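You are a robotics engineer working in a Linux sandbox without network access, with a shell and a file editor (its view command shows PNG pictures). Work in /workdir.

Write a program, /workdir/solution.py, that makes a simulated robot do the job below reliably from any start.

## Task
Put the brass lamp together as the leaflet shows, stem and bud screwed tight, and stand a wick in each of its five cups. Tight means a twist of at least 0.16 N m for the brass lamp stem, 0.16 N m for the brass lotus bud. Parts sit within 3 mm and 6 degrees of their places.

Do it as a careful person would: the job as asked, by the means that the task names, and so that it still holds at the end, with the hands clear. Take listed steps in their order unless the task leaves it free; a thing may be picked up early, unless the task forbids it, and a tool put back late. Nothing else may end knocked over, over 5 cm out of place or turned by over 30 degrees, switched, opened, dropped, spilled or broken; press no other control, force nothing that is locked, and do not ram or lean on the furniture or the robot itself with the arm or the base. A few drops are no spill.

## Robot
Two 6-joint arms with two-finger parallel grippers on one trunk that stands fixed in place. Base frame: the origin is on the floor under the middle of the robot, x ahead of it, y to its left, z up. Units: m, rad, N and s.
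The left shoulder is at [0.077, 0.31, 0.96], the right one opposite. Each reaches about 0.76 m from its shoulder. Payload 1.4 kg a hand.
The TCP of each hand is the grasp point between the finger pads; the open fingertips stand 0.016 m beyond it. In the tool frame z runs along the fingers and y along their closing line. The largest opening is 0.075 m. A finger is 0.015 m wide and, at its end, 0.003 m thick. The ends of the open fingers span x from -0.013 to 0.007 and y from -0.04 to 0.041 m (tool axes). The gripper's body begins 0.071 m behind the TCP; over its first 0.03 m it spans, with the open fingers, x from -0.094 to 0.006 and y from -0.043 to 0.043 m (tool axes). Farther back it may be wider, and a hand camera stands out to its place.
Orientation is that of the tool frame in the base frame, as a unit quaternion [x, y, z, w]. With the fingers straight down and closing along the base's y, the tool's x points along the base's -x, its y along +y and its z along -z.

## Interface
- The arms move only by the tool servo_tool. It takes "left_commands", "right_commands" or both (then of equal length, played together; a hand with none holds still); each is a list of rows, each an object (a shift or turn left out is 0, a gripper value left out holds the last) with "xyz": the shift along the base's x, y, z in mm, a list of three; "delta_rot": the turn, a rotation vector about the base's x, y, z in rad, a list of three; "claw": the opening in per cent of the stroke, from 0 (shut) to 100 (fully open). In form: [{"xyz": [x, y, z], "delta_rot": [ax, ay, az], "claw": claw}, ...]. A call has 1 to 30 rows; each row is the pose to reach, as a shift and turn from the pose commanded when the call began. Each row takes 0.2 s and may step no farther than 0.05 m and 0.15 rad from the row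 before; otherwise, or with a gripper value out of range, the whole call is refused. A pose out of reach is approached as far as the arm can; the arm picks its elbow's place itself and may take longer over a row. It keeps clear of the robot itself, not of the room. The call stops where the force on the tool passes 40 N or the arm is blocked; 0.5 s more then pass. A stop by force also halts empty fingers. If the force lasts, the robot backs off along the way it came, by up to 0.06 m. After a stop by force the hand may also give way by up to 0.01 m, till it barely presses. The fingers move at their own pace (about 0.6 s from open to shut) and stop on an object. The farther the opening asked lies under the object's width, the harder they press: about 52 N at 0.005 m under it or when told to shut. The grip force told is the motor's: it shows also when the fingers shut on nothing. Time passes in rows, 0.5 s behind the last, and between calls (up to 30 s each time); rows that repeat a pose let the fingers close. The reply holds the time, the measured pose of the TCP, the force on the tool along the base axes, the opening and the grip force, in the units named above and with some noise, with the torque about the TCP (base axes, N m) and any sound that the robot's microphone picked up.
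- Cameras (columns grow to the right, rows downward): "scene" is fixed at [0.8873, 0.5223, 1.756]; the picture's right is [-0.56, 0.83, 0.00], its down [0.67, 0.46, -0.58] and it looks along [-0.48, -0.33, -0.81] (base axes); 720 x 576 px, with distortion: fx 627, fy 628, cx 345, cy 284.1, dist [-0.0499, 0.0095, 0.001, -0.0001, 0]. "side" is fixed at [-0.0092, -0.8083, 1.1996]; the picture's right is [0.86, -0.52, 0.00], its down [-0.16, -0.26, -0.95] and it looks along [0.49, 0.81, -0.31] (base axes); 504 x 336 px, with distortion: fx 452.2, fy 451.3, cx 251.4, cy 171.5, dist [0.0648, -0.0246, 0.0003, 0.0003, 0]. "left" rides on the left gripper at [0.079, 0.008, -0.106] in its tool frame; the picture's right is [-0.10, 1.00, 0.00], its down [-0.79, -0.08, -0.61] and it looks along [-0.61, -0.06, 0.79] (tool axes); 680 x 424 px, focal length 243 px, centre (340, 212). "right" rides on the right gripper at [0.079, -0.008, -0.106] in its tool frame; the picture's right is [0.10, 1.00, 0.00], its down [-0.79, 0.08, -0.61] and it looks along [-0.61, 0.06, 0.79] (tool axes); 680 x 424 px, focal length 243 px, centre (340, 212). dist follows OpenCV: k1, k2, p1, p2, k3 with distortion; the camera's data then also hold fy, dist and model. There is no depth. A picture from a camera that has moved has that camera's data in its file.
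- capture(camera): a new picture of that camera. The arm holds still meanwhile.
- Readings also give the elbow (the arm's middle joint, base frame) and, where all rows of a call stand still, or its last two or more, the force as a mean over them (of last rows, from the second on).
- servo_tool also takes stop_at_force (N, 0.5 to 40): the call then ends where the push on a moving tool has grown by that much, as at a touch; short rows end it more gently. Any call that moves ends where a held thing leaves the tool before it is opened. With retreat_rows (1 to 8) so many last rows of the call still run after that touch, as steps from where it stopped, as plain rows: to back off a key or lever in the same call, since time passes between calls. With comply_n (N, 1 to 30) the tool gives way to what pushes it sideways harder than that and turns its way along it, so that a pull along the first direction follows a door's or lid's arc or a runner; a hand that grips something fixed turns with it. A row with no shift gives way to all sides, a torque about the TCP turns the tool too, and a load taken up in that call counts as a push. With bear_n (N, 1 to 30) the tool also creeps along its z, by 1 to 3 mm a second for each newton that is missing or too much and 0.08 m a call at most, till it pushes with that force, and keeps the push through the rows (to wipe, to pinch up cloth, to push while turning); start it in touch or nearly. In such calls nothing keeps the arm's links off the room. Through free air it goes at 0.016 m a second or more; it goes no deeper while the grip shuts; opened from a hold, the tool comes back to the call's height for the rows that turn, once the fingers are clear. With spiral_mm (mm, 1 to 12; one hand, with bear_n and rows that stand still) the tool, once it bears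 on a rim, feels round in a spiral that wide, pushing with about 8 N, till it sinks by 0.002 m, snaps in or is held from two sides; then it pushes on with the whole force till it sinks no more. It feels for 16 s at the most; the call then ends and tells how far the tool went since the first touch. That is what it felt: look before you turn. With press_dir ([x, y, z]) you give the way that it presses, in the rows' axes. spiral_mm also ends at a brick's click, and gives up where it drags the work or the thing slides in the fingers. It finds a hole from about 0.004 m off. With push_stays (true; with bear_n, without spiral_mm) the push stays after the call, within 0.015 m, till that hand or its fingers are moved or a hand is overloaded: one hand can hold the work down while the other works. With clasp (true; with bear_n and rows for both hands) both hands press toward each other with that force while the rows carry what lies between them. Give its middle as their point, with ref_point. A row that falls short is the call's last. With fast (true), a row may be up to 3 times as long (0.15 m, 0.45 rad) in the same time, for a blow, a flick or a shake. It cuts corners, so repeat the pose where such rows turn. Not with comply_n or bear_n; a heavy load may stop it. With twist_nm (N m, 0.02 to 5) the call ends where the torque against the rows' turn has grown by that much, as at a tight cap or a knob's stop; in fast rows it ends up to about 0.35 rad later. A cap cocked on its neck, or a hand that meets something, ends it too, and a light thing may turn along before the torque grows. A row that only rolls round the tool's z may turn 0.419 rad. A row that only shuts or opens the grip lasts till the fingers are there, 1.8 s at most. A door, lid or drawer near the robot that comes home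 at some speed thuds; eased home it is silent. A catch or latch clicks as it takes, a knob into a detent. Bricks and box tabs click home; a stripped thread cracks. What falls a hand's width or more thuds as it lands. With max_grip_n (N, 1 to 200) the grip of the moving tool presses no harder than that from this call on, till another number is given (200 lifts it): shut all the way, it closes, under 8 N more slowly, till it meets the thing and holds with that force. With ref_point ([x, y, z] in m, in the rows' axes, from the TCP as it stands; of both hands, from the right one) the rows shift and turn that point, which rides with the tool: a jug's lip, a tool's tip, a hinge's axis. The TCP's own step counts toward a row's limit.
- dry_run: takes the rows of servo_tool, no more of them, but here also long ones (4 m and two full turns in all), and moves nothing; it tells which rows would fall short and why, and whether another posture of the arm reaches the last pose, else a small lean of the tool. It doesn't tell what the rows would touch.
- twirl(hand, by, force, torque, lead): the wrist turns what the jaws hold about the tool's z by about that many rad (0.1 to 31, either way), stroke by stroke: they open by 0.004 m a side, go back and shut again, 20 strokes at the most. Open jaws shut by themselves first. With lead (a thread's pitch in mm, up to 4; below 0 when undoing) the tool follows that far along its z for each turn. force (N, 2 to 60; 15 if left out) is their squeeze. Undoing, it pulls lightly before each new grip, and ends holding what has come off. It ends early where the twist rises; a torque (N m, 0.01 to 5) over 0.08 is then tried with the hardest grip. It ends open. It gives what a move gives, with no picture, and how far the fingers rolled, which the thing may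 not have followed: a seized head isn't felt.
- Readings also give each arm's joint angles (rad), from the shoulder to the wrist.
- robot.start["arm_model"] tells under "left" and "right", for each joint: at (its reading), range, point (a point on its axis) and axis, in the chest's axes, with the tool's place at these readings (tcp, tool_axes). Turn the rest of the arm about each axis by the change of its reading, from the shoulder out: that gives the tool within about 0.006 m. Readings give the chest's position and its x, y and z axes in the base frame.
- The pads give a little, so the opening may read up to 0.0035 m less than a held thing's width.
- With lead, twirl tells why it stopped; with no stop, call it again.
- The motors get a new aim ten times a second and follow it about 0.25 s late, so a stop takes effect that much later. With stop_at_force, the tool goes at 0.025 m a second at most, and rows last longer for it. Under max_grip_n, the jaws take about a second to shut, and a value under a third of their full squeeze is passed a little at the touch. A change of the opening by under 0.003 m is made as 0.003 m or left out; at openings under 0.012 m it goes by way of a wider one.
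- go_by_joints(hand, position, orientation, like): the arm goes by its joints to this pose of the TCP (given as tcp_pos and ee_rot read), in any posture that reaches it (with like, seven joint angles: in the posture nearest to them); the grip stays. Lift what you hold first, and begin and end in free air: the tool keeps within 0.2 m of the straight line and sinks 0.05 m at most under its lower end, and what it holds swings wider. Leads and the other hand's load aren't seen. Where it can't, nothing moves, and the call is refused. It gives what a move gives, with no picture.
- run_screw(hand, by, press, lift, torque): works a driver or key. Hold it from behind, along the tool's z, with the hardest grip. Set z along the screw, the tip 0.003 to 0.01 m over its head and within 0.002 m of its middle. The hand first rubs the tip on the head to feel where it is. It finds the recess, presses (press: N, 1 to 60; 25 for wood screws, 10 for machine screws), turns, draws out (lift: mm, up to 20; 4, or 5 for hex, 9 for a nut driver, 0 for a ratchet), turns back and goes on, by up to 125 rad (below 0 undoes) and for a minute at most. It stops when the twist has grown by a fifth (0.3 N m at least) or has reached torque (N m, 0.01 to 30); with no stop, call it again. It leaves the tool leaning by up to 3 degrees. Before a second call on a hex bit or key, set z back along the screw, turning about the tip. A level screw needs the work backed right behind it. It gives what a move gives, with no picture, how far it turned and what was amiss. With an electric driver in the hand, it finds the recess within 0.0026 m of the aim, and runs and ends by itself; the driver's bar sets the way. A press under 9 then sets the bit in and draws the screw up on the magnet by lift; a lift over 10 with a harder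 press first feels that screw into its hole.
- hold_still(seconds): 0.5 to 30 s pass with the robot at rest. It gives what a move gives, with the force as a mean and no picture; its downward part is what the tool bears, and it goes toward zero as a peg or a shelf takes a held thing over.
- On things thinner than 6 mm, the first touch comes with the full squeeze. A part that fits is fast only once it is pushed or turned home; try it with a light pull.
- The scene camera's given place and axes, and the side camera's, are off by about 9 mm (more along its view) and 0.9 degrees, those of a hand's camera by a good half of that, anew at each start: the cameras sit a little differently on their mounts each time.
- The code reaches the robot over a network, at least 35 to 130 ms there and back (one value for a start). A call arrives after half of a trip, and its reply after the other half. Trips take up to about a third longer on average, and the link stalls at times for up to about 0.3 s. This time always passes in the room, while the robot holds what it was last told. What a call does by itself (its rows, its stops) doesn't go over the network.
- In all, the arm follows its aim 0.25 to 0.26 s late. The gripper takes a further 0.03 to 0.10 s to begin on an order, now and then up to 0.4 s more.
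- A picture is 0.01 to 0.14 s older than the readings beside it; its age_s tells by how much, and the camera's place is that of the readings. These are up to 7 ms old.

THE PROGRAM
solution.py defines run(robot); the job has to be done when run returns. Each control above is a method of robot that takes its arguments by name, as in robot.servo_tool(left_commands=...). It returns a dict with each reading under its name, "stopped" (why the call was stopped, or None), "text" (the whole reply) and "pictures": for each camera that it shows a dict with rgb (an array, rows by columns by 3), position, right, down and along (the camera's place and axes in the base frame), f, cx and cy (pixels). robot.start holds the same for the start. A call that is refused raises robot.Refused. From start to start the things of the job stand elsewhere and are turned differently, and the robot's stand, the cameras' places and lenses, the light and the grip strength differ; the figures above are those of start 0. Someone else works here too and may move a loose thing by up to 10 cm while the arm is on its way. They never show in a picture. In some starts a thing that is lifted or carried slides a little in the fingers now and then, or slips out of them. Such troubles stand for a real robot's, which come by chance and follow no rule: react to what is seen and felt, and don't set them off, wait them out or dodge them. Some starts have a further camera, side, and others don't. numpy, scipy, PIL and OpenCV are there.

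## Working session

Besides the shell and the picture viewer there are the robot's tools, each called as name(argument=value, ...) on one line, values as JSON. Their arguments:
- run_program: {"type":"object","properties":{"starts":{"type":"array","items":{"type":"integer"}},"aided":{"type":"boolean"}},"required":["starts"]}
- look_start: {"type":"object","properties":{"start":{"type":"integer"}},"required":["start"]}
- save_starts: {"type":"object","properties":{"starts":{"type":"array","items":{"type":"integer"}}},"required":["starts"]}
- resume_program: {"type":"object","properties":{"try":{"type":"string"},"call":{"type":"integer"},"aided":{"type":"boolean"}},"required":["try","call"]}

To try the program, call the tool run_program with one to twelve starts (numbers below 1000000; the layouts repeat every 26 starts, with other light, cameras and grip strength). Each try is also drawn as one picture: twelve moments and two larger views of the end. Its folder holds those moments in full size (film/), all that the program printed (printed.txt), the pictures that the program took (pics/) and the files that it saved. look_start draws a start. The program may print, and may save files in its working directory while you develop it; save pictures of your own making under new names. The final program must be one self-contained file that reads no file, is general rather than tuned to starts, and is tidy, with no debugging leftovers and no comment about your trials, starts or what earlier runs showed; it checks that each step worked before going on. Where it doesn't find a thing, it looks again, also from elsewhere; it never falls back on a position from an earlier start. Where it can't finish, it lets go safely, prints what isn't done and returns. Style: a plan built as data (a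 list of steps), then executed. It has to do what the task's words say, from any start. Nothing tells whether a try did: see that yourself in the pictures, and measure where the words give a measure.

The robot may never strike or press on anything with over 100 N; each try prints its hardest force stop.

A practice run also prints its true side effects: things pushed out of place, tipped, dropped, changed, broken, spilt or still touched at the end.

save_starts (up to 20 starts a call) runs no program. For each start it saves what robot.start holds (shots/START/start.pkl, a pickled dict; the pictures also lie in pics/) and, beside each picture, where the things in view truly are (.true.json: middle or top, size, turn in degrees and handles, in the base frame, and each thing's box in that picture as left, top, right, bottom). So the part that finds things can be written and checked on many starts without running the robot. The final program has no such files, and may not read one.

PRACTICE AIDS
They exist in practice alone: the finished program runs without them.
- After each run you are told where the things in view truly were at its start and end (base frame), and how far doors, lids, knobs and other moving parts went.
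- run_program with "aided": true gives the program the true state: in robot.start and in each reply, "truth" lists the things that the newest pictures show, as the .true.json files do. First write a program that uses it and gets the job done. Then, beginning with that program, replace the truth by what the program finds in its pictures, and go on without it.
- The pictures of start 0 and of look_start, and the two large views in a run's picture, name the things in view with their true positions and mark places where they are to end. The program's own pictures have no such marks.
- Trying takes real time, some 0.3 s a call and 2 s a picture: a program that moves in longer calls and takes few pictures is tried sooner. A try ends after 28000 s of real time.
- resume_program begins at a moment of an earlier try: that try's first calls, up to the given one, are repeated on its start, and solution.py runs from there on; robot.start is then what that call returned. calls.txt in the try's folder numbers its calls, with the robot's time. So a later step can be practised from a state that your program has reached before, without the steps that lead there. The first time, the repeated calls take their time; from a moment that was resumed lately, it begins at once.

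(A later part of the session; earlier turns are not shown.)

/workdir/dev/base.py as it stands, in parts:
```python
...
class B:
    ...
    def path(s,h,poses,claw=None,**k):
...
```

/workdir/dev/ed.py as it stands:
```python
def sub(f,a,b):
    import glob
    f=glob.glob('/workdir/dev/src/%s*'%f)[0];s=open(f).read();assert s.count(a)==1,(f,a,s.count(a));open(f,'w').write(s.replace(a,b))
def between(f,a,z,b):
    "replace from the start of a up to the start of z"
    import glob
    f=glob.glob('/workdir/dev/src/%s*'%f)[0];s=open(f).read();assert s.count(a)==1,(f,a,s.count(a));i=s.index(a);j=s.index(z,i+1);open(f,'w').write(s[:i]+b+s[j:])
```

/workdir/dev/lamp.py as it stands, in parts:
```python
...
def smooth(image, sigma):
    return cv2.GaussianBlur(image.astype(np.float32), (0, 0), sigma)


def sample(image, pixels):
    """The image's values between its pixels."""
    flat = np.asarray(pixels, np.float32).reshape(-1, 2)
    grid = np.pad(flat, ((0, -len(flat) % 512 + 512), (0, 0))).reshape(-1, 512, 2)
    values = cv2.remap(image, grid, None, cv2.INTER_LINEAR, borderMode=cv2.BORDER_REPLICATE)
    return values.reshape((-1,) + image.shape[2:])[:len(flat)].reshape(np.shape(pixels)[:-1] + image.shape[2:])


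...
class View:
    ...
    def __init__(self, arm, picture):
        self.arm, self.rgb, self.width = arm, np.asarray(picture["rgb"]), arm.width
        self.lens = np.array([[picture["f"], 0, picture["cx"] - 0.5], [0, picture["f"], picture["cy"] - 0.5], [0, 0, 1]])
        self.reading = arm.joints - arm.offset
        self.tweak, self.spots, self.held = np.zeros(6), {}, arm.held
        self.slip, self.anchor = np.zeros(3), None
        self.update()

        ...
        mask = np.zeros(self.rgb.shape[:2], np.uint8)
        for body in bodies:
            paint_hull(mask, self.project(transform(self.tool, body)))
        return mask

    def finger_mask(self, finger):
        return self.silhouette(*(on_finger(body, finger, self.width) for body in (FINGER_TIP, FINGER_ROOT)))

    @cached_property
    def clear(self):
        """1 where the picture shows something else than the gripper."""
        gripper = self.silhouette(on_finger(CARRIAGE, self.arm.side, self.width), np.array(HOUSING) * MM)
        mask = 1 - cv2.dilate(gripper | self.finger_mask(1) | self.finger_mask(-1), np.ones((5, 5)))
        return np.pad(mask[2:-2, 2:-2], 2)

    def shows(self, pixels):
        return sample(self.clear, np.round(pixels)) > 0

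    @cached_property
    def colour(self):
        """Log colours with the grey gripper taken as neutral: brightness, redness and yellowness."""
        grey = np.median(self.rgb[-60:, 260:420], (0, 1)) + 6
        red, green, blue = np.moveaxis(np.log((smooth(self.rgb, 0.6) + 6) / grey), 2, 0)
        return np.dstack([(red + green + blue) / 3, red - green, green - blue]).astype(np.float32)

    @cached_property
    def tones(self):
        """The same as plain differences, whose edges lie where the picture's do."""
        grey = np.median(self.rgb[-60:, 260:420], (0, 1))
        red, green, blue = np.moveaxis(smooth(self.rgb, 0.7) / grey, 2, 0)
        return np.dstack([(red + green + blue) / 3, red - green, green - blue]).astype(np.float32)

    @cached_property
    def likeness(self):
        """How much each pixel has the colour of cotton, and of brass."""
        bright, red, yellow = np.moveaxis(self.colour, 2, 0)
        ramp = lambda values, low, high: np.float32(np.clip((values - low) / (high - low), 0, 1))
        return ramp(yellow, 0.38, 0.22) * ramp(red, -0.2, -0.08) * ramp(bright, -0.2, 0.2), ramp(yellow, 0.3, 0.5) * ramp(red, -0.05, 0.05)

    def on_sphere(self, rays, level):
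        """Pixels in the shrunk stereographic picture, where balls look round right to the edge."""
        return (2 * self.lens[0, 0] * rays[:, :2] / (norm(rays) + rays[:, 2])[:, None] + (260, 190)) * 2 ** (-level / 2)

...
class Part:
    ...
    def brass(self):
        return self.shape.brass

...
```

run_program(starts=[4,3,54,59,65,69,70,72,62,63,73,75], aided=true)

```text
start 4: the simulator could not run this start; take another

start 3: the program ran to its end; ended at 1318 s after 612 calls; force stops 0; side effects: none; picture: runs/025_start3/film.png
truly, at the start (base frame, m): brass lamp foot middle [0.436, 0.069, 0.784], turned -51.0 degrees; brass drip dish middle [0.491, -0.112, 0.771], turned -91.0 degrees; five-cup lamp ring middle [0.45, -0.232, 0.772], turned -91.0 degrees; cotton wick middle [0.403, -0.102, 0.779], turned -156.0 degrees; cotton wick middle [0.572, -0.228, 0.766], turned -173.0 degrees; cotton wick middle [0.39, -0.15, 0.779], turned 149.0 degrees; cotton wick middle [0.311, -0.112, 0.757], turned 90.0 degrees; cotton wick middle [0.365, -0.244, 0.779], turned -140.0 degrees; brass lamp stem middle [0.518, -0.313, 0.827], turned -91.0 degrees; brass lotus bud middle [0.576, -0.293, 0.765], turned -53.0 degrees; lamp parts board middle [0.45, -0.197, 0.762], turned -91.0 degrees; small potted plant middle [0.673, -0.264, 0.825], turned -90.0 degrees; swing switch middle [0.674, -0.435, 0.802], turned to -0.0 degrees (shut 0.0, open 24.0); lamp leaflet middle [0.429, 0.401, 0.883], turned -92.0 degrees; umbrella switch middle [0.674, -0.482, 0.802], turned to -0.0 degrees (shut 0.0, open 24.0)
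truly, at the end (base frame, m): brass lamp foot middle [0.436, 0.07, 0.784], turned -53.0 degrees; brass drip dish middle [0.437, 0.069, 0.799], turned -74.0 degrees; five-cup lamp ring middle [0.432, 0.069, 0.914], turned -77.0 degrees; cotton wick middle [0.466, 0.105, 0.924], turned -127.0 degrees; cotton wick middle [0.414, 0.11, 0.924], turned -112.0 degrees; cotton wick middle [0.48, 0.052, 0.924], turned 175.0 degrees; cotton wick middle [0.433, 0.025, 0.924], turned -32.0 degrees; cotton wick middle [0.392, 0.059, 0.924], turned -116.0 degrees; brass lamp stem middle [0.436, 0.07, 0.869], turned -76.0 degrees; brass lotus bud middle [0.436, 0.07, 0.948], turned 148.0 degrees; lamp leaflet middle [0.429, 0.401, 0.883], turned -92.0 degrees; sponge middle [0.4, -0.69, 0.766]
truly, parts that move: swing switch turns from 0 (shut) to 24 (open) degrees: -0 at the start, -0 to -0 on the way, -0 at the end; umbrella switch turns from 0 (shut) to 24 (open) degrees: -0 at the start, -0 to -0 on the way, -0 at the end; blue-frocked doll rider turns from -70 (shut) to 70 (open) degrees: -0 at the start, -0 to -0 on the way, -0 at the end; rose-frocked doll rider turns from -70 (shut) to 70 (open) degrees: -0 at the start, -0 to -0 on the way, -0 at the end; carousel switch turns from 0 (shut) to 24 (open) degrees: -0 at the start, -0 to -0 on the way, -0 at the end; lights switch turns from 0 (shut) to 24 (open) degrees: 24 at the start, 24 to 24 on the way, 24 at the end; canopy tassel turns from -60 (shut) to 60 (open) degrees: 0 at the start, 0 to 0 on the way, 0 at the end

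start 54: the simulator could not run this start; take another

start 59: the program ran to its end; ended at 1461 s after 646 calls; force stops 0; side effects: none; picture: runs/025_start59/film.png
truly, at the start (base frame, m): brass lamp foot middle [0.473, 0.233, 0.784], turned -113.0 degrees; brass drip dish middle [0.48, 0.058, 0.771], turned 2.0 degrees; five-cup lamp ring middle [0.456, -0.08, 0.772], turned -90.0 degrees; cotton wick middle [0.586, 0.055, 0.764], turned -105.0 degrees; cotton wick middle [0.369, 0.124, 0.766], turned 102.0 degrees; cotton wick middle [0.378, -0.213, 0.766], turned 145.0 degrees; cotton wick middle [0.586, -0.195, 0.765], turned 99.0 degrees; cotton wick middle [0.565, -0.1, 0.779], turned -56.0 degrees; brass lamp stem middle [0.525, -0.16, 0.827], turned -90.0 degrees; brass lotus bud middle [0.473, -0.197, 0.777], turned -109.0 degrees; sponge middle [0.4, -0.54, 0.766]; lamp parts board middle [0.455, -0.045, 0.762], turned -90.0 degrees; yellow sari doll middle [0.692, 0.101, 0.841], turned 90.0 degrees; speed dial middle [0.675, -0.493, 0.813], turned to 60.0 degrees (shut 0.0, open 120.0); lights switch middle [0.676, -0.426, 0.802], turned to 24.0 degrees (shut 0.0, open 24.0); carousel switch middle [0.674, -0.379, 0.802], turned to -0.0 degrees (shut 0.0, open 24.0)
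truly, at the end (base frame, m): brass lamp foot middle [0.473, 0.232, 0.784], turned -115.0 degrees; brass drip dish middle [0.473, 0.231, 0.799], turned 19.0 degrees; five-cup lamp ring middle [0.469, 0.23, 0.914], turned -58.0 degrees; cotton wick middle [0.435, 0.209, 0.924], turned -89.0 degrees; cotton wick middle [0.518, 0.23, 0.924], turned 179.0 degrees; cotton wick middle [0.492, 0.275, 0.924], turned -147.0 degrees; cotton wick middle [0.484, 0.188, 0.924], turned 154.0 degrees; cotton wick middle [0.439, 0.262, 0.924], turned -19.0 degrees; brass lamp stem middle [0.473, 0.232, 0.869], turned -98.0 degrees; brass lotus bud middle [0.473, 0.232, 0.948], turned -146.0 degrees; lamp leaflet middle [0.426, 0.621, 0.883], turned -89.0 degrees; sponge middle [0.4, -0.54, 0.766]
truly, parts that move: speed dial turns from 0 (shut) to 120 (open) degrees: 60 at the start, 60 to 60 on the way, 60 at the end; lights switch turns from 0 (shut) to 24 (open) degrees: 24 at the start, 24 to 24 on the way, 24 at the end; carousel switch turns from 0 (shut) to 24 (open) degrees: -0 at the start, -0 to -0 on the way, -0 at the end; rose-frocked doll rider turns from -70 (shut) to 70 (open) degrees: -0 at the start, -0 to -0 on the way, -0 at the end; blue-frocked doll rider turns from -70 (shut) to 70 (open) degrees: -0 at the start, -0 to -0 on the way, -0 at the end; swing switch turns from 0 (shut) to 24 (open) degrees: -0 at the start, -0 to -0 on the way, -0 at the end; umbrella switch turns from 0 (shut) to 24 (open) degrees: -0 at the start, -0 to -0 on the way, -0 at the end; canopy tassel turns from -60 (shut) to 60 (open) degrees: 0 at the start, 0 to 0 on the way, 0 at the end
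put the dish on the foot: the dish is no longer there
stand wick 1 in a cup: the wick can't be put down in this grip
stand wick 1 in a cup: the wick can't be put down in this grip

start 65: the program ran to its end; ended at 1218 s after 555 calls; force stops 0; side effects: none; picture: runs/025_start65/film.png
truly, at the start (base frame, m): brass lamp foot middle [0.431, 0.124, 0.784], turned 21.0 degrees; brass drip dish middle [0.496, -0.044, 0.771], turned -92.0 degrees; five-cup lamp ring middle [0.451, -0.162, 0.772], turned -92.0 degrees; cotton wick middle [0.309, -0.146, 0.756], turned -99.0 degrees; cotton wick middle [0.405, -0.032, 0.779], turned 26.0 degrees; cotton wick middle [0.373, -0.038, 0.779], turned -76.0 degrees; cotton wick middle [0.358, -0.197, 0.779], turned -20.0 degrees; cotton wick middle [0.547, -0.182, 0.779], turned -168.0 degrees; brass lamp stem middle [0.517, -0.245, 0.827], turned -92.0 degrees; brass lotus bud middle [0.429, -0.319, 0.763], turned -83.0 degrees; lamp parts board middle [0.452, -0.127, 0.762], turned -92.0 degrees; small potted plant middle [0.673, -0.214, 0.825], turned -90.0 degrees; swing switch middle [0.674, -0.385, 0.802], turned to -0.0 degrees (shut 0.0, open 24.0); umbrella switch middle [0.674, -0.432, 0.802], turned to -0.0 degrees (shut 0.0, open 24.0); yellow sari doll middle [0.692, 0.001, 0.841], turned 90.0 degrees
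truly, at the end (base frame, m): brass lamp foot middle [0.431, 0.124, 0.784], turned 20.0 degrees; brass drip dish middle [0.43, 0.123, 0.799], turned -73.0 degrees; five-cup lamp ring middle [0.428, 0.121, 0.914], turned -57.0 degrees; cotton wick middle [0.395, 0.151, 0.924], turned 90.0 degrees; cotton wick middle [0.476, 0.122, 0.924], turned 44.0 degrees; cotton wick middle [0.446, 0.167, 0.924], turned -86.0 degrees; cotton wick middle [0.442, 0.079, 0.924], turned 6.0 degrees; cotton wick middle [0.393, 0.097, 0.924], turned -125.0 degrees; brass lamp stem middle [0.431, 0.124, 0.869], turned -77.0 degrees; brass lotus bud middle [0.431, 0.124, 0.948], turned -25.0 degrees; lamp leaflet middle [0.458, 0.474, 0.883], turned -94.0 degrees; sponge middle [0.4, -0.64, 0.766]
truly, parts that move: swing switch turns from 0 (shut) to 24 (open) degrees: -0 at the start, -0 to -0 on the way, -0 at the end; umbrella switch turns from 0 (shut) to 24 (open) degrees: -0 at the start, -0 to -0 on the way, -0 at the end; blue-frocked doll rider turns from -70 (shut) to 70 (open) degrees: -0 at the start, -0 to -0 on the way, -0 at the end; carousel switch turns from 0 (shut) to 24 (open) degrees: -0 at the start, -0 to -0 on the way, -0 at the end; lights switch turns from 0 (shut) to 24 (open) degrees: 24 at the start, 24 to 24 on the way, 24 at the end; rose-frocked doll rider turns from -70 (shut) to 70 (open) degrees: -0 at the start, -0 to -0 on the way, -0 at the end; speed dial turns from 0 (shut) to 120 (open) degrees: 60 at the start, 60 to 60 on the way, 60 at the end; canopy tassel turns from -60 (shut) to 60 (open) degrees: 0 at the start, 0 to 0 on the way, 0 at the end

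start 69: the simulator could not run this start; take another

start 70: the program ran to its end; ended at 1429 s after 656 calls; force stops 0; side effects: none; picture: runs/025_start70/film.png
truly, at the start (base frame, m): brass lamp foot middle [0.466, 0.106, 0.784], turned 100.0 degrees; brass drip dish middle [0.445, -0.06, 0.771], turned -90.0 degrees; five-cup lamp ring middle [0.405, -0.18, 0.772], turned -90.0 degrees; cotton wick middle [0.525, -0.105, 0.768], turned -80.0 degrees; cotton wick middle [0.518, -0.202, 0.779], turned 136.0 degrees; cotton wick middle [0.435, -0.283, 0.779], turned 51.0 degrees; cotton wick middle [0.264, -0.002, 0.756], turned -91.0 degrees; cotton wick middle [0.353, 0.022, 0.766], turned 141.0 degrees; brass lamp stem middle [0.475, -0.26, 0.827], turned -90.0 degrees; brass lotus bud middle [0.542, -0.244, 0.769], turned 65.0 degrees; lamp parts board middle [0.405, -0.145, 0.762], turned -90.0 degrees; small potted plant middle [0.623, -0.214, 0.825], turned -90.0 degrees; yellow sari doll middle [0.642, 0.001, 0.841], turned 90.0 degrees; swing switch middle [0.624, -0.385, 0.802], turned to -0.0 degrees (shut 0.0, open 24.0); clay dancer figurine middle [0.591, 0.337, 0.823], turned 2.0 degrees; umbrella switch middle [0.624, -0.432, 0.802], turned to -0.0 degrees (shut 0.0, open 24.0)
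truly, at the end (base frame, m): brass lamp foot middle [0.466, 0.106, 0.784], turned 100.0 degrees; brass drip dish middle [0.465, 0.105, 0.799], turned -85.0 degrees; five-cup lamp ring middle [0.463, 0.103, 0.914], turned -57.0 degrees; cotton wick middle [0.432, 0.134, 0.924], turned -96.0 degrees; cotton wick middle [0.513, 0.104, 0.924], turned -175.0 degrees; cotton wick middle [0.429, 0.081, 0.924], turned 93.0 degrees; cotton wick middle [0.479, 0.062, 0.924], turned -125.0 degrees; cotton wick middle [0.484, 0.147, 0.924], turned -149.0 degrees; brass lamp stem middle [0.466, 0.106, 0.869], turned -98.0 degrees; brass lotus bud middle [0.466, 0.106, 0.948], turned -87.0 degrees; lamp leaflet middle [0.4, 0.508, 0.883], turned -96.0 degrees; sponge middle [0.35, -0.64, 0.766]
truly, parts that move: swing switch turns from 0 (shut) to 24 (open) degrees: -0 at the start, -0 to -0 on the way, -0 at the end; umbrella switch turns from 0 (shut) to 24 (open) degrees: -0 at the start, -0 to -0 on the way, -0 at the end; blue-frocked doll rider turns from -70 (shut) to 70 (open) degrees: -0 at the start, -0 to -0 on the way, -0 at the end; rose-frocked doll rider turns from -70 (shut) to 70 (open) degrees: -0 at the start, -0 to -0 on the way, -0 at the end; carousel switch turns from 0 (shut) to 24 (open) degrees: -0 at the start, -0 to -0 on the way, -0 at the end; lights switch turns from 0 (shut) to 24 (open) degrees: 24 at the start, 24 to 24 on the way, 24 at the end; canopy tassel turns from -60 (shut) to 60 (open) degrees: 0 at the start, 0 to 0 on the way, 0 at the end; speed dial turns from 0 (shut) to 120 (open) degrees: 60 at the start, 60 to 60 on the way, 60 at the end
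stand the bud on the stem: the bud can't be put down in this grip
stand the bud on the stem: the bud can't be put down in this grip

start 72: the simulator could not run this start; take another

start 62: the simulator could not run this start; take another

start 63: the simulator could not run this start; take another

start 73: the program ran to its end; ended at 1422 s after 676 calls; force stops 0; side effects: none; picture: runs/025_start73/film.png
truly, at the start (base frame, m): brass lamp foot middle [0.489, 0.165, 0.784], turned -112.0 degrees; brass drip dish middle [0.485, -0.036, 0.771], turned -93.0 degrees; five-cup lamp ring middle [0.455, -0.18, 0.772], turned -90.0 degrees; cotton wick middle [0.485, -0.292, 0.779], turned -83.0 degrees; cotton wick middle [0.557, -0.308, 0.766], turned -153.0 degrees; cotton wick middle [0.535, -0.176, 0.779], turned -58.0 degrees; cotton wick middle [0.314, -0.132, 0.756], turned -99.0 degrees; cotton wick middle [0.35, -0.038, 0.779], turned 8.0 degrees; brass lamp stem middle [0.525, -0.26, 0.827], turned -90.0 degrees; brass lotus bud middle [0.572, -0.246, 0.777], turned -106.0 degrees; sponge middle [0.4, -0.64, 0.766]; lamp parts board middle [0.455, -0.145, 0.762], turned -90.0 degrees
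truly, at the end (base frame, m): brass lamp foot middle [0.488, 0.166, 0.784], turned -118.0 degrees; brass drip dish middle [0.488, 0.166, 0.799], turned -80.0 degrees; five-cup lamp ring middle [0.485, 0.163, 0.914], turned -60.0 degrees; cotton wick middle [0.499, 0.122, 0.924], turned -39.0 degrees; cotton wick middle [0.449, 0.144, 0.924], turned 179.0 degrees; cotton wick middle [0.455, 0.196, 0.924], turned -12.0 degrees; cotton wick middle [0.508, 0.208, 0.924], turned 160.0 degrees; cotton wick middle [0.536, 0.161, 0.924], turned 45.0 degrees; brass lamp stem middle [0.488, 0.166, 0.869], turned -74.0 degrees; brass lotus bud middle [0.488, 0.166, 0.948], turned 150.0 degrees; lamp leaflet middle [0.45, 0.481, 0.883], turned -95.0 degrees; sponge middle [0.4, -0.64, 0.766]
truly, parts that move: blue-frocked doll rider turns from -70 (shut) to 70 (open) degrees: -0 at the start, -0 to -0 on the way, -0 at the end; carousel switch turns from 0 (shut) to 24 (open) degrees: -0 at the start, -0 to -0 on the way, -0 at the end; umbrella switch turns from 0 (shut) to 24 (open) degrees: -0 at the start, -0 to -0 on the way, -0 at the end; lights switch turns from 0 (shut) to 24 (open) degrees: 24 at the start, 24 to 24 on the way, 24 at the end; swing switch turns from 0 (shut) to 24 (open) degrees: -0 at the start, -0 to -0 on the way, -0 at the end; rose-frocked doll rider turns from -70 (shut) to 70 (open) degrees: -0 at the start, -0 to -0 on the way, -0 at the end; canopy tassel turns from -60 (shut) to 60 (open) degrees: 0 at the start, 0 to 0 on the way, 0 at the end; speed dial turns from 0 (shut) to 120 (open) degrees: 60 at the start, 60 to 60 on the way, 60 at the end
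stand wick 1 in a cup: the arm was stopped: row 3 (row 3: the arm would meet the robot's body; short by 0.009 m and 0.035 rad)

start 75: the simulator could not run this start; take another
```

```bash
cd /workdir/runs; ls -d 025*; for d in 025*; do echo $d: $(ls $d | tr '\n' ' ' | cut -c1-200); done; df -h /workdir | tail -1; free -m; du -sh /workdir/runs
```

```text
025_start3
025_start4
025_start54
025_start59
025_start62
025_start63
025_start65
025_start69
025_start70
025_start72
025_start73
025_start75
025_start3: calls.txt film film.png log.pkl out.txt pics printed.txt solution.py state_s10_522.pkl state_s11_548.pkl state_s12_577.pkl state_s13_603.pkl state_s14_610.pkl state_s15_612.pkl state_s1_36.pkl state_s
025_start4: out.txt pics printed.txt solution.py
025_start54: out.txt pics printed.txt solution.py
025_start59: calls.txt film film.png log.pkl out.txt pics printed.txt solution.py state_s10_555.pkl state_s11_583.pkl state_s12_611.pkl state_s13_638.pkl state_s14_644.pkl state_s15_646.pkl state_s1_36.pkl state_s
025_start62: out.txt pics printed.txt solution.py
025_start63: out.txt pics printed.txt solution.py
025_start65: calls.txt film film.png log.pkl out.txt pics printed.txt solution.py state_s10_468.pkl state_s11_494.pkl state_s12_524.pkl state_s13_548.pkl state_s14_554.pkl state_s15_555.pkl state_s1_36.pkl state_s
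025_start69: out.txt pics printed.txt solution.py
025_start70: calls.txt film film.png log.pkl out.txt pics printed.txt solution.py state_s10_568.pkl state_s11_595.pkl state_s12_620.pkl state_s13_648.pkl state_s14_654.pkl state_s15_656.pkl state_s1_36.pkl state_s
025_start72: out.txt pics printed.txt solution.py
025_start73: calls.txt film film.png log.pkl out.txt pics printed.txt solution.py state_s10_564.pkl state_s11_591.pkl state_s12_616.pkl state_s13_668.pkl state_s14_674.pkl state_s15_676.pkl state_s1_36.pkl state_s
025_start75: out.txt pics printed.txt solution.py
/dev/vda        252G  8.9G   73G  11% /
               total        used        free      shared  buff/cache   available
Mem:            3984         358        3236          13         626        3626
Swap:              0           0           0
7.0G	/workdir/runs
```

```bash
cd /workdir/runs; for d in 025_start4 025_start54 025_start62 025_start63 025_start69 025_start72 025_start75; do echo "== $d"; ls -la --time-style=full-iso $d | awk '{print $5,$7,$9}' | tail -4 | tr '\n' ';'; echo; ls $d/pics | wc -l; tail -3 $d/printed.txt; tail -2 $d/out.txt | cut -c1-200; done; for d in 025_start3 025_start59 025_start65 025_start70 025_start73; do ls -la --time-style=full-iso $d/solution.py $d/log.pkl $d/state_s1_36.pkl | awk '{print $5,$7,$9}' | tr '\n' ';'; echo; done; dmesg 2>/dev/null | tail -20; cat ../dev/harness.py
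```

```text
== 025_start4
645 05:04:19.525632395 out.txt;4096 05:03:59.520952507 pics;0 05:02:20.405628041 printed.txt;105593 05:02:19.783699262 solution.py;
42
[36] adjust 3.089968779789704 1513 1064
[36] adjust 2.5 1513 1062
== 025_start54
634 05:04:18.161632345 out.txt;4096 05:03:57.527294916 pics;0 05:02:20.613628049 printed.txt;105593 05:02:19.949572922 solution.py;
42
[36] adjust 3.089968779789704 1232 868
[36] adjust 2.5 1232 866
== 025_start62
957 05:03:51.985631388 out.txt;4096 05:03:13.399828856 pics;0 05:01:11.150898513 printed.txt;105593 05:01:10.575085517 solution.py;
42
[36] spot foot [0.4214 0.137  0.754 ] 0.35 0.92 0 0.90
[36] spot dish [ 0.446 -0.062  0.775] 0.33 0.97 0 0.87
== 025_start63
1132 05:16:04.501658161 out.txt;4096 05:03:13.388267007 pics;0 05:01:12.591356917 printed.txt;105593 05:01:11.973491864 solution.py;
42
[36] spot ring [ 0.4795 -0.189   0.7715] 1.09 0.88 0 0.78
[36] spot stem [ 0.4645 -0.144   0.774 ] 0.34 0.35 41 0.55
== 025_start69
649 05:04:18.981632375 out.txt;4096 05:03:59.918891173 pics;0 05:02:19.049627992 printed.txt;105593 05:02:18.384817875 solution.py;
42
[36] adjust 3.089968779789704 1709 1219
[36] adjust 2.5 1709 1220
== 025_start72
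1363 05:16:01.333658045 out.txt;4096 05:03:08.666737438 pics;0 05:01:11.312916933 printed.txt;105593 05:01:10.701803879 solution.py;
42
[36] spot stem [ 0.5115 -0.2355  0.774 ] 0.34 0.43 91 0.62
[36] spot stem [ 0.544  -0.2855  0.7715] 0.32 0.93 0 0.89
== 025_start75
950 05:16:02.497658088 out.txt;4096 05:03:56.866922185 pics;0 05:02:20.315551410 printed.txt;105593 05:02:19.660658979 solution.py;
42
[36] spot foot [0.3693 0.1379 0.754 ] 0.33 0.93 1 0.87
[36] spot dish [ 0.421 -0.033  0.775] 0.29 0.97 0 0.76
89549688 05:53:35.397740430 025_start3/log.pkl;105593 05:00:16.493732000 025_start3/solution.py;9289 05:03:06.461629725 025_start3/state_s1_36.pkl;
96145560 05:57:11.709748336 025_start59/log.pkl;105593 05:00:19.805357153 025_start59/solution.py;9361 05:03:38.720923717 025_start59/state_s1_36.pkl;
87589142 05:50:57.789734669 025_start65/log.pkl;105593 05:01:13.064229229 025_start65/solution.py;9361 05:16:09.262768331 025_start65/state_s1_36.pkl;
93875033 05:57:57.861750023 025_start70/log.pkl;105593 05:00:17.621146443 025_start70/solution.py;9289 05:03:47.685631231 025_start70/state_s1_36.pkl;
99783462 05:58:01.305750148 025_start73/log.pkl;105593 05:00:19.027917409 025_start73/solution.py;9289 05:04:18.681632364 025_start73/state_s1_36.pkl;
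import pickle,base64,zlib,traceback,time as _time
np.set_printoptions(precision=4,suppress=True,linewidth=220)
_OUT=open('out.txt','w'); _VIEWS=[]; _CALLS=[]
def note(*w):
    print('[%d]'%len(_CALLS),*w,file=_OUT); _OUT.flush()
_lk=Arm.look
def _look(arm):
    s=_lk(arm); pic=arm.picture; s.id=len(_VIEWS)
    _VIEWS.append(dict(hand=arm.name,pic={k:pic[k] for k in('f','cx','cy')},png=cv2.imencode('.png',np.asarray(pic['rgb']))[1],reading=s.reading.copy(),width=s.width,offset=arm.offset.copy(),mount=arm.mount.copy(),call=len(_CALLS),held=arm.held and (arm.held.shape.name,arm.held.pose.copy())))
    return s
Arm.look=_look
class Spy:
    def __init__(s,r): s.r=r; s.start=r.start; s.Refused=r.Refused; s.truth=r.start.get('truth')
    def __getattr__(s,n):
        def f(**k):
            o=getattr(s.r,n)(**k)
            if o.get('truth'): s.truth=o['truth']
            _CALLS.append((n,k,{a:b for a,b in o.items() if a!='pictures'}))
            return o
        return f
def dump(robot):
    pickle.dump(dict(views=_VIEWS,calls=_CALLS,start={k:v for k,v in robot.start.items() if k!='pictures'},cams={h:{k:v for k,v in p.items() if k!='rgb'} for h,p in robot.start.get('pictures',{}).items()}),open('log.pkl','wb'))
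def guarded(fn):
    def run(robot):
        r=Spy(robot)
        try: fn(r)
        except BaseException: note(traceback.format_exc()); print('EXC')
        finally: dump(r)
    return run
_POINTS={}
class _P(pickle.Pickler):
    def persistent_id(s,o):
        if isinstance(o,(Spy,)) or type(o).__name__=='Fake': return 'robot'
        if isinstance(o,Shape): return o.name
        if isinstance(o,View): return 'view'
        if isinstance(o,np.ndarray) and o.shape==(424,680,3): return 'rgb'
    def reducer_override(s,o):
        if isinstance(o,type) and globals().get(o.__name__) is o: return (eval,('_G[%r]'%o.__name__,))
        return NotImplemented
def freeze(state):
    import io;b=io.BytesIO();_P(b).dump(state);return b.getvalue()
def thaw(blob,robot):
    import io,builtins;builtins._G=globals()
    u=pickle.Unpickler(io.BytesIO(blob));u.persistent_load=lambda k:robot if k=='robot' else None if k=='view' else np.zeros((424,680,3),np.uint8) if k=='rgb' else globals()[k.upper()]
    return u.load()
def restore(robot): return thaw(zlib.decompress(base64.b85decode(STATE)),robot)
def checkpoint(name,state):
    note('checkpoint',name);open('state_%s_%d.pkl'%(name,len(_CALLS)),'wb').write(freeze(state))
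```

```bash
cd /workdir/dev; cat src/30_calibration.py; cat off.py
```

```text
# ---------------------------------------------------------------- calibration

OFFSET_DOUBT = np.r_[[0.4 * DEG] * 3, [2.5 * DEG] * 3]
STAND_DOUBT = np.r_[12 * MM, 4 * MM, 2 * MM, 0.15 * DEG, 0.15 * DEG, 0.01 * DEG]
MOUNT_DOUBT = np.r_[[4.5 * MM] * 3, [0.35 * DEG] * 3]
CELL, CORNER, CELLS = 1.5 * MM, np.array([0.2, -0.7, TABLE]), (800, 330)  # the map of the counter


def find_fingers(arm, views):
    """Place the hand's camera by the outline of its fingers; gives the weights of that place."""
    image = smooth(np.mean([view.rgb for view in views], (0, 3)), 0.7)
    edges = [(edge, finger) for edge in FINGER_EDGES for finger in (-1, 1)] + [(CARRIAGE_EDGE, arm.side)]
    line = lambda shifted: np.concatenate([on_finger(np.linspace(*edge[:2], 12) + shifted(*np.array(edge)), finger, views[0].width)
                                           for edge, finger in edges])
    points, ahead, outside = line(lambda a, b, out: 0), line(lambda a, b, out: unit(b - a)), line(lambda a, b, out: out)

    def project(places, mount):
        local = transform(inverse(mount), places) @ views[0].lens.T
        return local[..., :2] / local[..., 2:]

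    nominal = arm.mount
    normals = unit(project(ahead, nominal) - project(points, nominal))[:, ::-1] * (1, -1)
    normals *= np.sign(((project(outside, nominal) - project(points, nominal)) * normals).sum(1))[:, None]
    shifts = np.mgrid[-18:19:1.5, -12:13, -18:19:1.5].reshape(3, -1).T * MM
    trials = project(points - shifts[:, None], nominal)
    rise = sample(image, trials + 2.5 * normals) - sample(image, trials - 2.5 * normals)
    arm.mount = shift(*shifts[np.clip(rise, -30, 30).sum(1).argmax()]) @ nominal
    for reach in (5, 3, 2, 2):
        pixels, steps = project(points, arm.mount), np.arange(-reach, reach + 0.1, 0.5)
        across = pixels[:, None] + steps[:, None] * normals[:, None]
        place, height = peaks(sample(image, across + 0.7 * normals[:, None]) - sample(image, across - 0.7 * normals[:, None]))
        miss = place / 2 - reach
        slope = np.array([((project(points, nudged(arm.mount, 1e-5 * e)) - pixels) * normals).sum(1) / 1e-5 for e in np.eye(6)])
        weighted = slope * (height > 6) / (1 + (2 * miss / reach) ** 2) / 0.4 ** 2
        weights = weighted @ slope.T + np.diag(MOUNT_DOUBT ** -2)
        pull = weighted @ miss - twist_between(nominal, arm.mount) / MOUNT_DOUBT ** 2
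        arm.mount = nudged(arm.mount, np.linalg.solve(weights, pull))
    return weights


def rays_through(view, pixels):
    return unit(np.c_[pixels, np.ones(len(pixels))] @ np.linalg.inv(view.lens).T)


def match_features(views):
    """Rows of two view numbers, a ray in each view toward the same feature, and their doubt."""
    detector, features, rows = cv2.SIFT_create(2000, contrastThreshold=0.02), [], []
    for view in views:
        grey = np.uint8(smooth(view.rgb.mean(2), 0.5))
        keys, words = detector.detectAndCompute(grey, cv2.erode(view.clear, np.ones((9, 9))))
        features.append((rays_through(view, np.array([key.pt for key in keys]) - 0.25),
                         np.sqrt(words / words.sum(1, keepdims=True)), np.array([key.size for key in keys])))
    for (i, (rays, words, sizes)), (j, (other_rays, other_words, other_sizes)) in combinations(enumerate(features), 2):
        gaps = 1 - words @ other_words.T
        best, (least, second) = gaps.argmin(1), np.partition(gaps, 1, 1)[:, :2].T
        for k in np.flatnonzero((gaps.argmin(0)[best] == np.arange(len(best))) & (least < 0.5 * second)):
            rows.append([i, j, *rays[k], *other_rays[best[k]], 0.7e-3 + 0.115e-3 * (sizes[k] + other_sizes[best[k]])])
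    return np.reshape(rows, (-1, 9))


def spread_out(view, half):
    """The counter's grain as seen from above, where a patch of it is in view, and its blur."""
    ground = np.array([[0, CELL, CORNER[0]], [CELL, 0, CORNER[1]], [0, 0, CORNER[2]], [0, 0, 1]])
    cols, rows = np.meshgrid(*(np.arange(2 * count) / 2 - 0.25 for count in CELLS))
    places = CORNER + CELL * np.dstack([rows, cols, 0 * rows])
    pixels = view.project(places)
    shrink = lambda image: cv2.resize(np.float32(image), CELLS, interpolation=cv2.INTER_AREA)
    bright, _, yellow = np.moveaxis(shrink(sample(view.colour, pixels)), 2, 0)
    rays = places[::2, ::2] - view.eye
    blur = rays @ view.camera[:3, 2] * norm(rays) / -rays[..., 2] / view.lens[0, 0]
    bare = (shrink(view.shows(pixels)) == 1) & (blur < 3.2 * MM) & (smooth(yellow, 1) < 0.17) & (bright > 0.25)
    bare = cv2.erode(np.uint8(bare), np.ones((7, 7)))
    average = lambda sigma: smooth(bright * bare, sigma) / (smooth(bare, sigma) + 1e-6)
    grain = np.clip(average(1) - average(4), -0.06, 0.06) * bare
    return grain, cv2.blur(np.float32(bare), (2 * half + 1,) * 2) > 0.97, blur, view.matrix @ ground


def match_counter(views, reach, half=13, step=14):
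    """Rows as from match_features, for patches of the bare counter."""
    maps, rows = [spread_out(view, half) for view in views], []
    for (i, (grain, bare, blur, warp)), (j, (other, other_bare, other_blur, other_warp)) in combinations(enumerate(maps), 2):
        wide, grid = half + reach, np.zeros_like(bare)
        grid[wide + 5 * i % step:-wide:step, wide + 5 * j % step:-wide:step] = True
        for row, col in np.argwhere(grid & bare & other_bare):
            cut = lambda image, size: image[row - size:row + size + 1, col - size:col + size + 1]
            scores = cv2.matchTemplate(cut(other, wide), cut(grain, half), cv2.TM_CCOEFF_NORMED)
            _, top, _, (x, y) = cv2.minMaxLoc(scores)
            if top < 0.6 or not 0 < min(x, y) <= max(x, y) < 2 * reach:
                continue
            near = scores[y - 1:y + 2, x - 1:x + 2]
            skew = (near[0, 2] + near[2, 0] - near[0, 0] - near[2, 2]) / 4
            bend = np.array([[3 * top - near[1].sum(), skew], [skew, 3 * top - near[:, 1].sum()]])
            if np.linalg.eigvalsh(bend)[0] > 0.015:
                found = np.linalg.solve(2 * bend, [near[1, 2] - near[1, 0], near[2, 1] - near[0, 1]]) + (col + x - reach, row + y - reach)
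                rows.append([i, j, *np.linalg.solve(views[i].lens, warp @ (col, row, 1)),
                             *np.linalg.solve(views[j].lens, other_warp @ (*found, 1)),
                             0.1 * MM + 0.15 * np.hypot(blur[row, col], other_blur[row, col])])
    return np.reshape(rows, (-1, 9))


def feature_misses(eyes, rays):
    """The angle by which two rays fail to meet."""
    across = np.cross((eyes[:, 1] - eyes[:, 0])[:, None], rays)
    return (across[:, 0] * rays[:, 1]).sum(1, keepdims=True) / np.sqrt((across ** 2).sum((1, 2)))[:, None]


def counter_misses(eyes, rays):
    """How far apart two rays strike the counter."""
    spots = eyes + rays * (TABLE - eyes[..., 2:]) / rays[..., 2:]
    return (spots[:, 0] - spots[:, 1])[:, :2]


def calibrate(arms, views):
    """Find the joints' offsets, the arms' stands and the cameras' mounts that make the views agree."""
    priors = linalg.block_diag(*[linalg.block_diag(np.diag(np.r_[OFFSET_DOUBT, STAND_DOUBT] ** -2),
                                                   find_fingers(arm, [view for view in views if view.arm is arm])) for arm in arms],
                               np.eye(6 * len(views)) / (0.05 * DEG) ** 2)
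    before = [copy(arm) for arm in arms]

    def adjust(evidence, tolerance):
        cameras = np.array([view.camera for view in views])
        moves = np.zeros((len(views), 6, len(priors) // 6, 6))  # how each camera moves with each six of the unknowns
        for i, view in enumerate(views):
            first = 3 * arms.index(view.arm)
            moves[i, :, first] = moves[i, :, 6 + i] = view.arm.jacobian(view.joints, view.eye)
            moves[i, :, first + 1] = np.eye(6)
            moves[i, :3, first + 1, 3:] = np.cross(view.eye - view.arm.base, np.eye(3))
            moves[i, :, first + 2] = linalg.block_diag(view.tool[:3, :3], view.tool[:3, :3])
        moves = moves.reshape(-1, len(priors))
        state = [np.r_[arm.offset, twist_between(old.stand, arm.stand), twist_between(old.mount, arm.mount)] for arm, old in zip(arms, before)]
        weights, pull = priors, priors @ np.concatenate(state + [view.tweak for view in views])
        for misses, rows in evidence:
            pairs = rows[:, :2].astype(int)
            eyes = cameras[pairs, :3, 3]
            rays = np.einsum("nkij,nkj->nki", cameras[pairs, :3, :3], rows[:, 2:8].reshape(-1, 2, 3))
            miss = misses(eyes, rays) / rows[:, 8:]
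            slope = np.zeros(miss.shape + (6 * len(views),))
            for k, nudge in enumerate(1e-6 * np.eye(12).reshape(12, 2, 6)):
                moved = misses(eyes + nudge[:, :3], rays + np.cross(nudge[:, 3:], rays)) / rows[:, 8:]
                slope[np.arange(len(rows)), :, 6 * pairs[:, k // 6] + k % 6] = (moved - miss) / 1e-6
            trust = np.repeat(0.2 / (1 + (norm(miss) / tolerance) ** 2) ** 2, miss.shape[1])
            slope = slope.reshape(miss.size, len(moves)) @ moves
            weights, pull = weights + (slope.T * trust) @ slope, pull + slope.T @ (trust * miss.ravel())
        step = -np.linalg.solve(weights, pull).reshape(-1, 6)
        for k, arm in enumerate(arms):
            arm.offset, arm.stand, arm.mount = arm.offset + step[3 * k], nudged(arm.stand, step[3 * k + 1]), nudged(arm.mount, step[3 * k + 2])
        for view, tweak in zip(views, step[6:]):
            view.tweak = view.tweak + tweak
            view.update()
        note("adjust", tolerance, len(miss), (norm(miss) < 2).sum())

    for view in views:
        view.update()
    features = (feature_misses, match_features(views))
    for tolerance in np.geomspace(60, 2.5, 16):
        adjust([features], tolerance)
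    for reach, tolerances in ((8, (8, 6, 4, 3, 2.5)), (3, (2.5,) * 3)):
        patches = (counter_misses, match_counter(views, reach))
        for tolerance in tolerances:
            adjust([features, patches], tolerance)
# offline helpers: rebuild arms and views from a run's log
import sys,pickle,glob,json,time
sys.path.insert(0,'/workdir/dev')
import lamp
from lamp import *
np.set_printoptions(precision=3,suppress=True,linewidth=200)
class Fake:
    def __init__(s,start): s.start=start
def load(run,calibrated=False):
    L=pickle.load(open(f'/workdir/runs/{run}/log.pkl','rb'))
    st=dict(L['start']);st['pictures']=L['cams']
    rob=Fake(st);arms={h:Arm(rob,h) for h in('left','right')}
    V=[]
    for i,d in enumerate(L['views']):
        a=arms[d['hand']]
        v=View(a,dict(d['pic'],rgb=cv2.imdecode(d['png'],1)));v.reading=d['reading'];v.width=d['width'];v.id=i;v.call=d['call'];V.append(v)
        if calibrated: a.offset=d['offset'].copy();a.mount=d['mount'].copy()
    return L,arms,V
def save(name,rgb): cv2.imwrite(f'/workdir/v/{name}.png',np.ascontiguousarray(rgb[...,::-1] if rgb.ndim==3 else rgb))
def tile(ims,cols):
    h=max(i.shape[0] for i in ims);w=max(i.shape[1] for i in ims)
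    ims=[cv2.copyMakeBorder(i if i.ndim==3 else np.dstack([i]*3),0,h-i.shape[0]+2,0,w-i.shape[1]+2,0) for i in ims]
    while len(ims)%cols: ims.append(np.zeros_like(ims[0]))
    return np.vstack([np.hstack(ims[i:i+cols]) for i in range(0,len(ims),cols)])
def truth(n):
    out=[];on=False
    for l in open('/workdir/layouts.txt'):
        if l.startswith('=='): on=int(l.split()[1])==n%26
        elif on:
            nm=l[3:26].strip();c=eval(l[l.index('('):l.index(')')+1]);r=l[l.index(')')+1:]
            r=r[r.index(']')+1:].split() if ']' in r else ['0','0']
            out.append((nm,np.array(c),float(r[0]),float(r[1])))
    return out
import os
RUNS=['006_start4','006_start6']+sorted(os.path.basename(r) for r in glob.glob('/workdir/runs/007*'))
def num(run): return int(run.split('start')[1])
def loadc(run):
    L,arms,V=load(run);c=pickle.load(open(f'/workdir/dev/cal_{run}.pkl','rb'))
    for h,a in arms.items(): a.offset,a.mount=c[0][h]
    for v,t in zip(V,c[1]): v.tweak=t
    for v in V: v.update()
    return L,arms,V
SH={s.name:s for s in(FOOT,DISH,STEM,RING,BUD,WICK)}
def true_parts(n):
    out=[]
    for nm,c,yaw,tilt in truth(n):
        for k,s in SH.items():
            if k in nm and 'switch' not in nm:
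                out.append(Part(s,shift(*c)@turn('z',yaw*DEG)@turn('x',tilt*DEG)@shift(*-s.middle)))
    return out
def draw(part,v,others=(),size=220,pad=1.25):
    pts,px,out,wo,_=visible_outline(part,v,others);c=v.project(part.middle)
    R=max(abs(v.project(transform(part.pose,part.shape.skin))-c).max()*pad,8);s=size/2/R
    im=cv2.warpAffine(v.rgb,np.array([[s,0,size/2-s*c[0]],[0,s,size/2-s*c[1]]]),(size,size),flags=cv2.INTER_CUBIC)
    for p in px: cv2.circle(im,tuple(np.int32(((p-c)*s+size/2)*16)),14,(0,0,255),-1,cv2.LINE_AA,4)
    cv2.putText(im,'%d %.2f'%(getattr(v,'id',0),part.match),(2,12),0,.4,(255,0,0));return im
def hz():
    src=open('/workdir/dev/harness.py').read();src=src[src.index('_POINTS={}'):];g=vars(lamp);g['Spy']=Fake;g['pickle']=pickle;exec(src,g);return g['freeze'],g['thaw']
def loadr(run,state):
    L=pickle.load(open(f'/workdir/runs/{run}/log.pkl','rb'));S=hz()[1](open(state,'rb').read(),None);arms=S[0];V=[]
    for i,d in enumerate(L['views']):
        a=arms[d['hand']];v=View(a,dict(d['pic'],rgb=cv2.imdecode(d['png'],1)));v.reading=d['reading'];v.width=d['width'];v.id=i;v.call=d['call'];v.update();V.append(v)
    return L,S,V
def crop(v,c,R,size=300):
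    c=v.project(c);s=size/2/R
    return cv2.warpAffine(v.rgb,np.array([[s,0,size/2-s*c[0]],[0,s,size/2-s*c[1]]]),(size,size),flags=cv2.INTER_CUBIC)
def axial(part,v,rmax,z0,z1,s=6,over=True):
    "picture resampled on the plane through the part's axis that faces the camera; profile drawn on the right half"
    e=transform(inverse(part.pose),v.eye);b=np.arctan2(e[1],e[0])+np.pi/2
    r,z=np.meshgrid(np.arange(-rmax,rmax,1/s),np.arange(z1,z0,-1/s))
    px=v.project(transform(part.pose,np.dstack([r*np.cos(b),r*np.sin(b),z]).reshape(-1,3)*MM)).reshape(r.shape+(2,))
    im=cv2.remap(v.rgb,px.astype(np.float32),None,cv2.INTER_CUBIC)
    pts=part.shape.outline(e,.5*MM)[0];n=np.array([e[0],e[1],0]);q=(e+(pts-e)*((e@n)/((e-pts)@n))[:,None])/MM
    for x,y in zip(q[:,0]*np.cos(b)+q[:,1]*np.sin(b),q[:,2]):
        if over: cv2.circle(im,(int((x+rmax)*s*16),int((z1-y)*s*16)),9,(0,0,255),-1,cv2.LINE_AA,4)
    for y in range(int(np.ceil(z0/10)*10),int(z1),10): cv2.putText(im,'-%d'%y,(0,int((z1-y)*s)+4),0,.35,(255,255,255))
    return im
def loadj(run,state=None,step=None):
    "log, job (state after step), views"
    d=f'/workdir/runs/{run}';L=pickle.load(open(d+'/log.pkl','rb'))
    f=state or glob.glob(f'{d}/state_s{step}_*.pkl')[0];job=hz()[1](open(f,'rb').read(),None)[1];arms={a.name:a for a in job.arms};V=[]
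    for i,e in enumerate(L['views']):
        a=arms[e['hand']];h=a.held;a.held=e['held'] and Part(SH[e['held'][0]],e['held'][1])
        v=View(a,dict(e['pic'],rgb=cv2.imdecode(e['png'],1)));a.held=h;v.reading=e['reading'];v.width=e['width'];v.id=i;v.call=e['call'];v.update();V.append(v)
        v.truth=L['calls'][e['call']-1][2].get('truth')
    return L,job,V
def drawm(part,v,others=(),size=300,pad=1.25,reach=2):
    "outline coloured by whether an edge was found: green hit, red miss"
    pts,px,out,wo,_=visible_outline(part,v,others);c=v.project(part.middle)
    R=min(max(abs(v.project(part.skin)-c).max()*pad,8),300);s=size/2/R
    im=cv2.warpAffine(v.rgb,np.array([[s,0,size/2-s*c[0]],[0,s,size/2-s*c[1]]]),(size,size),flags=cv2.INTER_CUBIC if s>1 else cv2.INTER_AREA)
    if len(pts):
        miss,plain=find_edges(v,px,out,reach,part.shape.brass);h=np.minimum(plain/.04,1)*np.clip(2-abs(miss)/.7,0,1)
        for p,k,w in zip(px,h,wo): cv2.circle(im,tuple(np.int32(((p-c)*s+size/2)*16)),16 if w>.5 else 8,(0,160,0) if k>.5 else (255,0,255),-1,cv2.LINE_AA,4)
        cv2.putText(im,'%d %.2f n%d'%(v.id,h@wo/wo.sum(),wo.sum()),(2,12),0,.45,(0,0,255))
    return im
def whole_of(job,shapes=None):
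    ps=[p for p in job.lamp.values() if p.shape is not RING and(shapes is None or p.shape in shapes)]
    return Part(Shape("lamp",[(p.shape.bodies[0][0],shift(z=job.height_of(p.shape))) for p in ps],core=(0,0)),job.lamp[FOOT].pose)
def scatter(x,y,c=None,title='',ylim=None,xlim=None,size=(330,190)):
    w,h=size;im=np.full((h,w,3),255,np.uint8);x,y=np.asarray(x,float),np.asarray(y,float);xl=xlim or(x.min(),x.max()+1e-9);yl=ylim or(y.min(),y.max()+1e-9)
    X=lambda v:int(28+(v-xl[0])/(xl[1]-xl[0])*(w-34));Y=lambda v:int(h-14-(v-yl[0])/(yl[1]-yl[0])*(h-26))
    for v in np.linspace(*yl,5): cv2.line(im,(28,Y(v)),(w,Y(v)),(220,220,220));cv2.putText(im,'%.3g'%v,(0,Y(v)+3),0,.32,(0,0,0))
    for v in np.linspace(*xl,4): cv2.putText(im,'%.3g'%v,(X(v)-14,h-2),0,.32,(0,0,0))
    P=[(220,0,0),(0,0,220),(0,150,0),(200,120,0),(160,0,160),(0,160,160)]
    for k,(a,b) in enumerate(zip(x,y)): cv2.circle(im,(X(a),Y(np.clip(b,*yl))),1,P[int(c[k])%6] if c is not None else P[0],-1)
    cv2.putText(im,title,(34,9),0,.36,(0,0,0));return im
def load3(run):
    L,arms,V=load(run);c=pickle.load(open(f'/workdir/dev/cal3_{run}.pkl','rb'))
    for h,a in arms.items(): a.offset,a.mount,a.stand=c[0][h]
    for v,t in zip(V,c[1]): v.tweak=t
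    for v,e in zip(V,L['views']):
        v.held=e.get('held') and Part(SH[e['held'][0]],e['held'][1]);v.update()
    D=pickle.load(open(f'/workdir/dev/det3_{run}.pkl','rb'));S=Scene(D[-2][1],D[-1][1]);S.parts=[Part(SH[n],p,m) for n,p,m in D[:-2]]
    return L,arms,V,S
def along(position, axis):
    axis = unit(np.asarray(axis, float))
    return shift(*position) @ turn("z", np.arctan2(axis[1], axis[0])) @ turn("y", np.arccos(np.clip(axis[2], -1, 1)))
```

```bash
cd /workdir/dev; cat ed.py; cat > /tmp/e1.py <<'EOF'
import sys;sys.path.insert(0,'/workdir/dev')
from ed import *
sub('20','''    values = cv2.remap(image, grid,''','''    values = cv2.remap(np.float32(image) if image.dtype == np.float16 else image, grid,''')
sub('20','''        self.tweak, self.spots, self.held = np.zeros(6), {}, arm.held
''','''        self.tweak, self.held = np.zeros(6), arm.held
''')
between('20','''    @cached_property
    def colour(self):''','''    def on_sphere(''','''    @cached_property
    def grey(self):
        """The gripper's colour, which is taken as neutral."""
        return np.float32(np.median(self.rgb[-60:, 260:420], (0, 1)))

    @cached_property
    def colour(self):
        """Brightness, redness and yellowness, on a log scale."""
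        return np.float16(np.log((smooth(self.rgb, 0.6) + 6) / (self.grey + 6)) @ CONTRASTS)

    @cached_property
    def soft(self):
        return np.uint16(256 * smooth(self.rgb, 0.7))

    def tones(self, pixels):
        """The colours at these pixels on a plain scale, on which edges lie where the picture's do."""
        return sample(self.soft, pixels) / (256 * self.grey) @ CONTRASTS

    @cached_property
    def likeness(self):
        """How much each pixel has the colour of cotton, and of brass."""
        bright, red, yellow = np.moveaxis(np.float32(self.colour), 2, 0)
        ramp = lambda values, low, high: np.clip((values - low) / (high - low), 0, 1)
        return np.float16([ramp(yellow, 0.38, 0.22) * ramp(red, -0.2, -0.08) * ramp(bright, -0.2, 0.2), ramp(yellow, 0.3, 0.5) * ramp(red, -0.05, 0.05)])

''')
EOF
grep -n "likeness\|\.tones\|\.colour\|spots" src/*.py
```

```text
def sub(f,a,b):
    import glob
    f=glob.glob('/workdir/dev/src/%s*'%f)[0];s=open(f).read();assert s.count(a)==1,(f,a,s.count(a));open(f,'w').write(s.replace(a,b))
def between(f,a,z,b):
    "replace from the start of a up to the start of z"
    import glob
    f=glob.glob('/workdir/dev/src/%s*'%f)[0];s=open(f).read();assert s.count(a)==1,(f,a,s.count(a));i=s.index(a);j=s.index(z,i+1);open(f,'w').write(s[:i]+b+s[j:])
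src/20_view.py:16:SPOT = 4.0  # pixels: the radius of the round spots that are sought at each level of shrinking
src/20_view.py:55:        self.tweak, self.spots, self.held = np.zeros(6), {}, arm.held
src/20_view.py:124:    def likeness(self):
src/20_view.py:126:        bright, red, yellow = np.moveaxis(self.colour, 2, 0)
src/20_view.py:136:        if (level, brass) not in self.spots:
src/20_view.py:141:            colour = redraw(self.colour) * np.float32((0.5, 0.5, 1) if brass else (1, 2, 2))
src/20_view.py:147:            self.spots[level, brass] = np.float32(response * smooth(redraw(self.likeness[brass]), SPOT / 2.5))
src/20_view.py:148:        return self.spots[level, brass]
src/30_calibration.py:70:    bright, _, yellow = np.moveaxis(shrink(sample(view.colour, pixels)), 2, 0)
src/30_calibration.py:111:    spots = eyes + rays * (TABLE - eyes[..., 2:]) / rays[..., 2:]
src/30_calibration.py:112:    return (spots[:, 0] - spots[:, 1])[:, :2]
src/40_shapes.py:174:    across = sample(view.tones, pixels[:, None] + steps[:, None] * outward[:, None])
src/50_scene.py:30:        layers.append(np.where(seen[..., None], sample(view.colour, pixels), np.nan))
src/50_scene.py:59:def round_spots(shape, views, places):
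src/50_scene.py:115:    scores, found = round_spots(shape, views, places), []
src/50_scene.py:118:        around = round_spots(shape, views, (places[hubs, None, None] + cups).reshape(-1, 3))
src/50_scene.py:151:        shares.append(sample(view.likeness[part.shape.brass], pixels)[view.shows(pixels)])
src/50_scene.py:159:    shown = [(view.shows(pixels), sample(view.likeness[True], pixels)) for view in views for pixels in [view.project(skins)]]
src/60_planning.py:125:    spots = transform(scene.board.pose, grid((*-inset, 0), (*inset, 0), 10 * MM).reshape(-1, 3))
src/60_planning.py:126:    room = np.minimum(scene.distance(spots + 0.06 * UP, []) + 0.05, parts_distance(spots + 8 * MM * UP, others))
src/60_planning.py:127:    room = np.minimum(room, norm(spots - transform(scene.board.pose, PEG))) - radius
src/60_planning.py:128:    worth, poses = np.where(room > 6 * MM, 3 * np.minimum(room, 0.05) - norm(spots - (0.3, 0, BOARD)), -np.inf), []
src/60_planning.py:130:        poses.append(shift(*spots[worth.argmax()]))
src/60_planning.py:131:        worth[norm(spots - poses[-1][:3, 3]) < 0.07] = -np.inf
```

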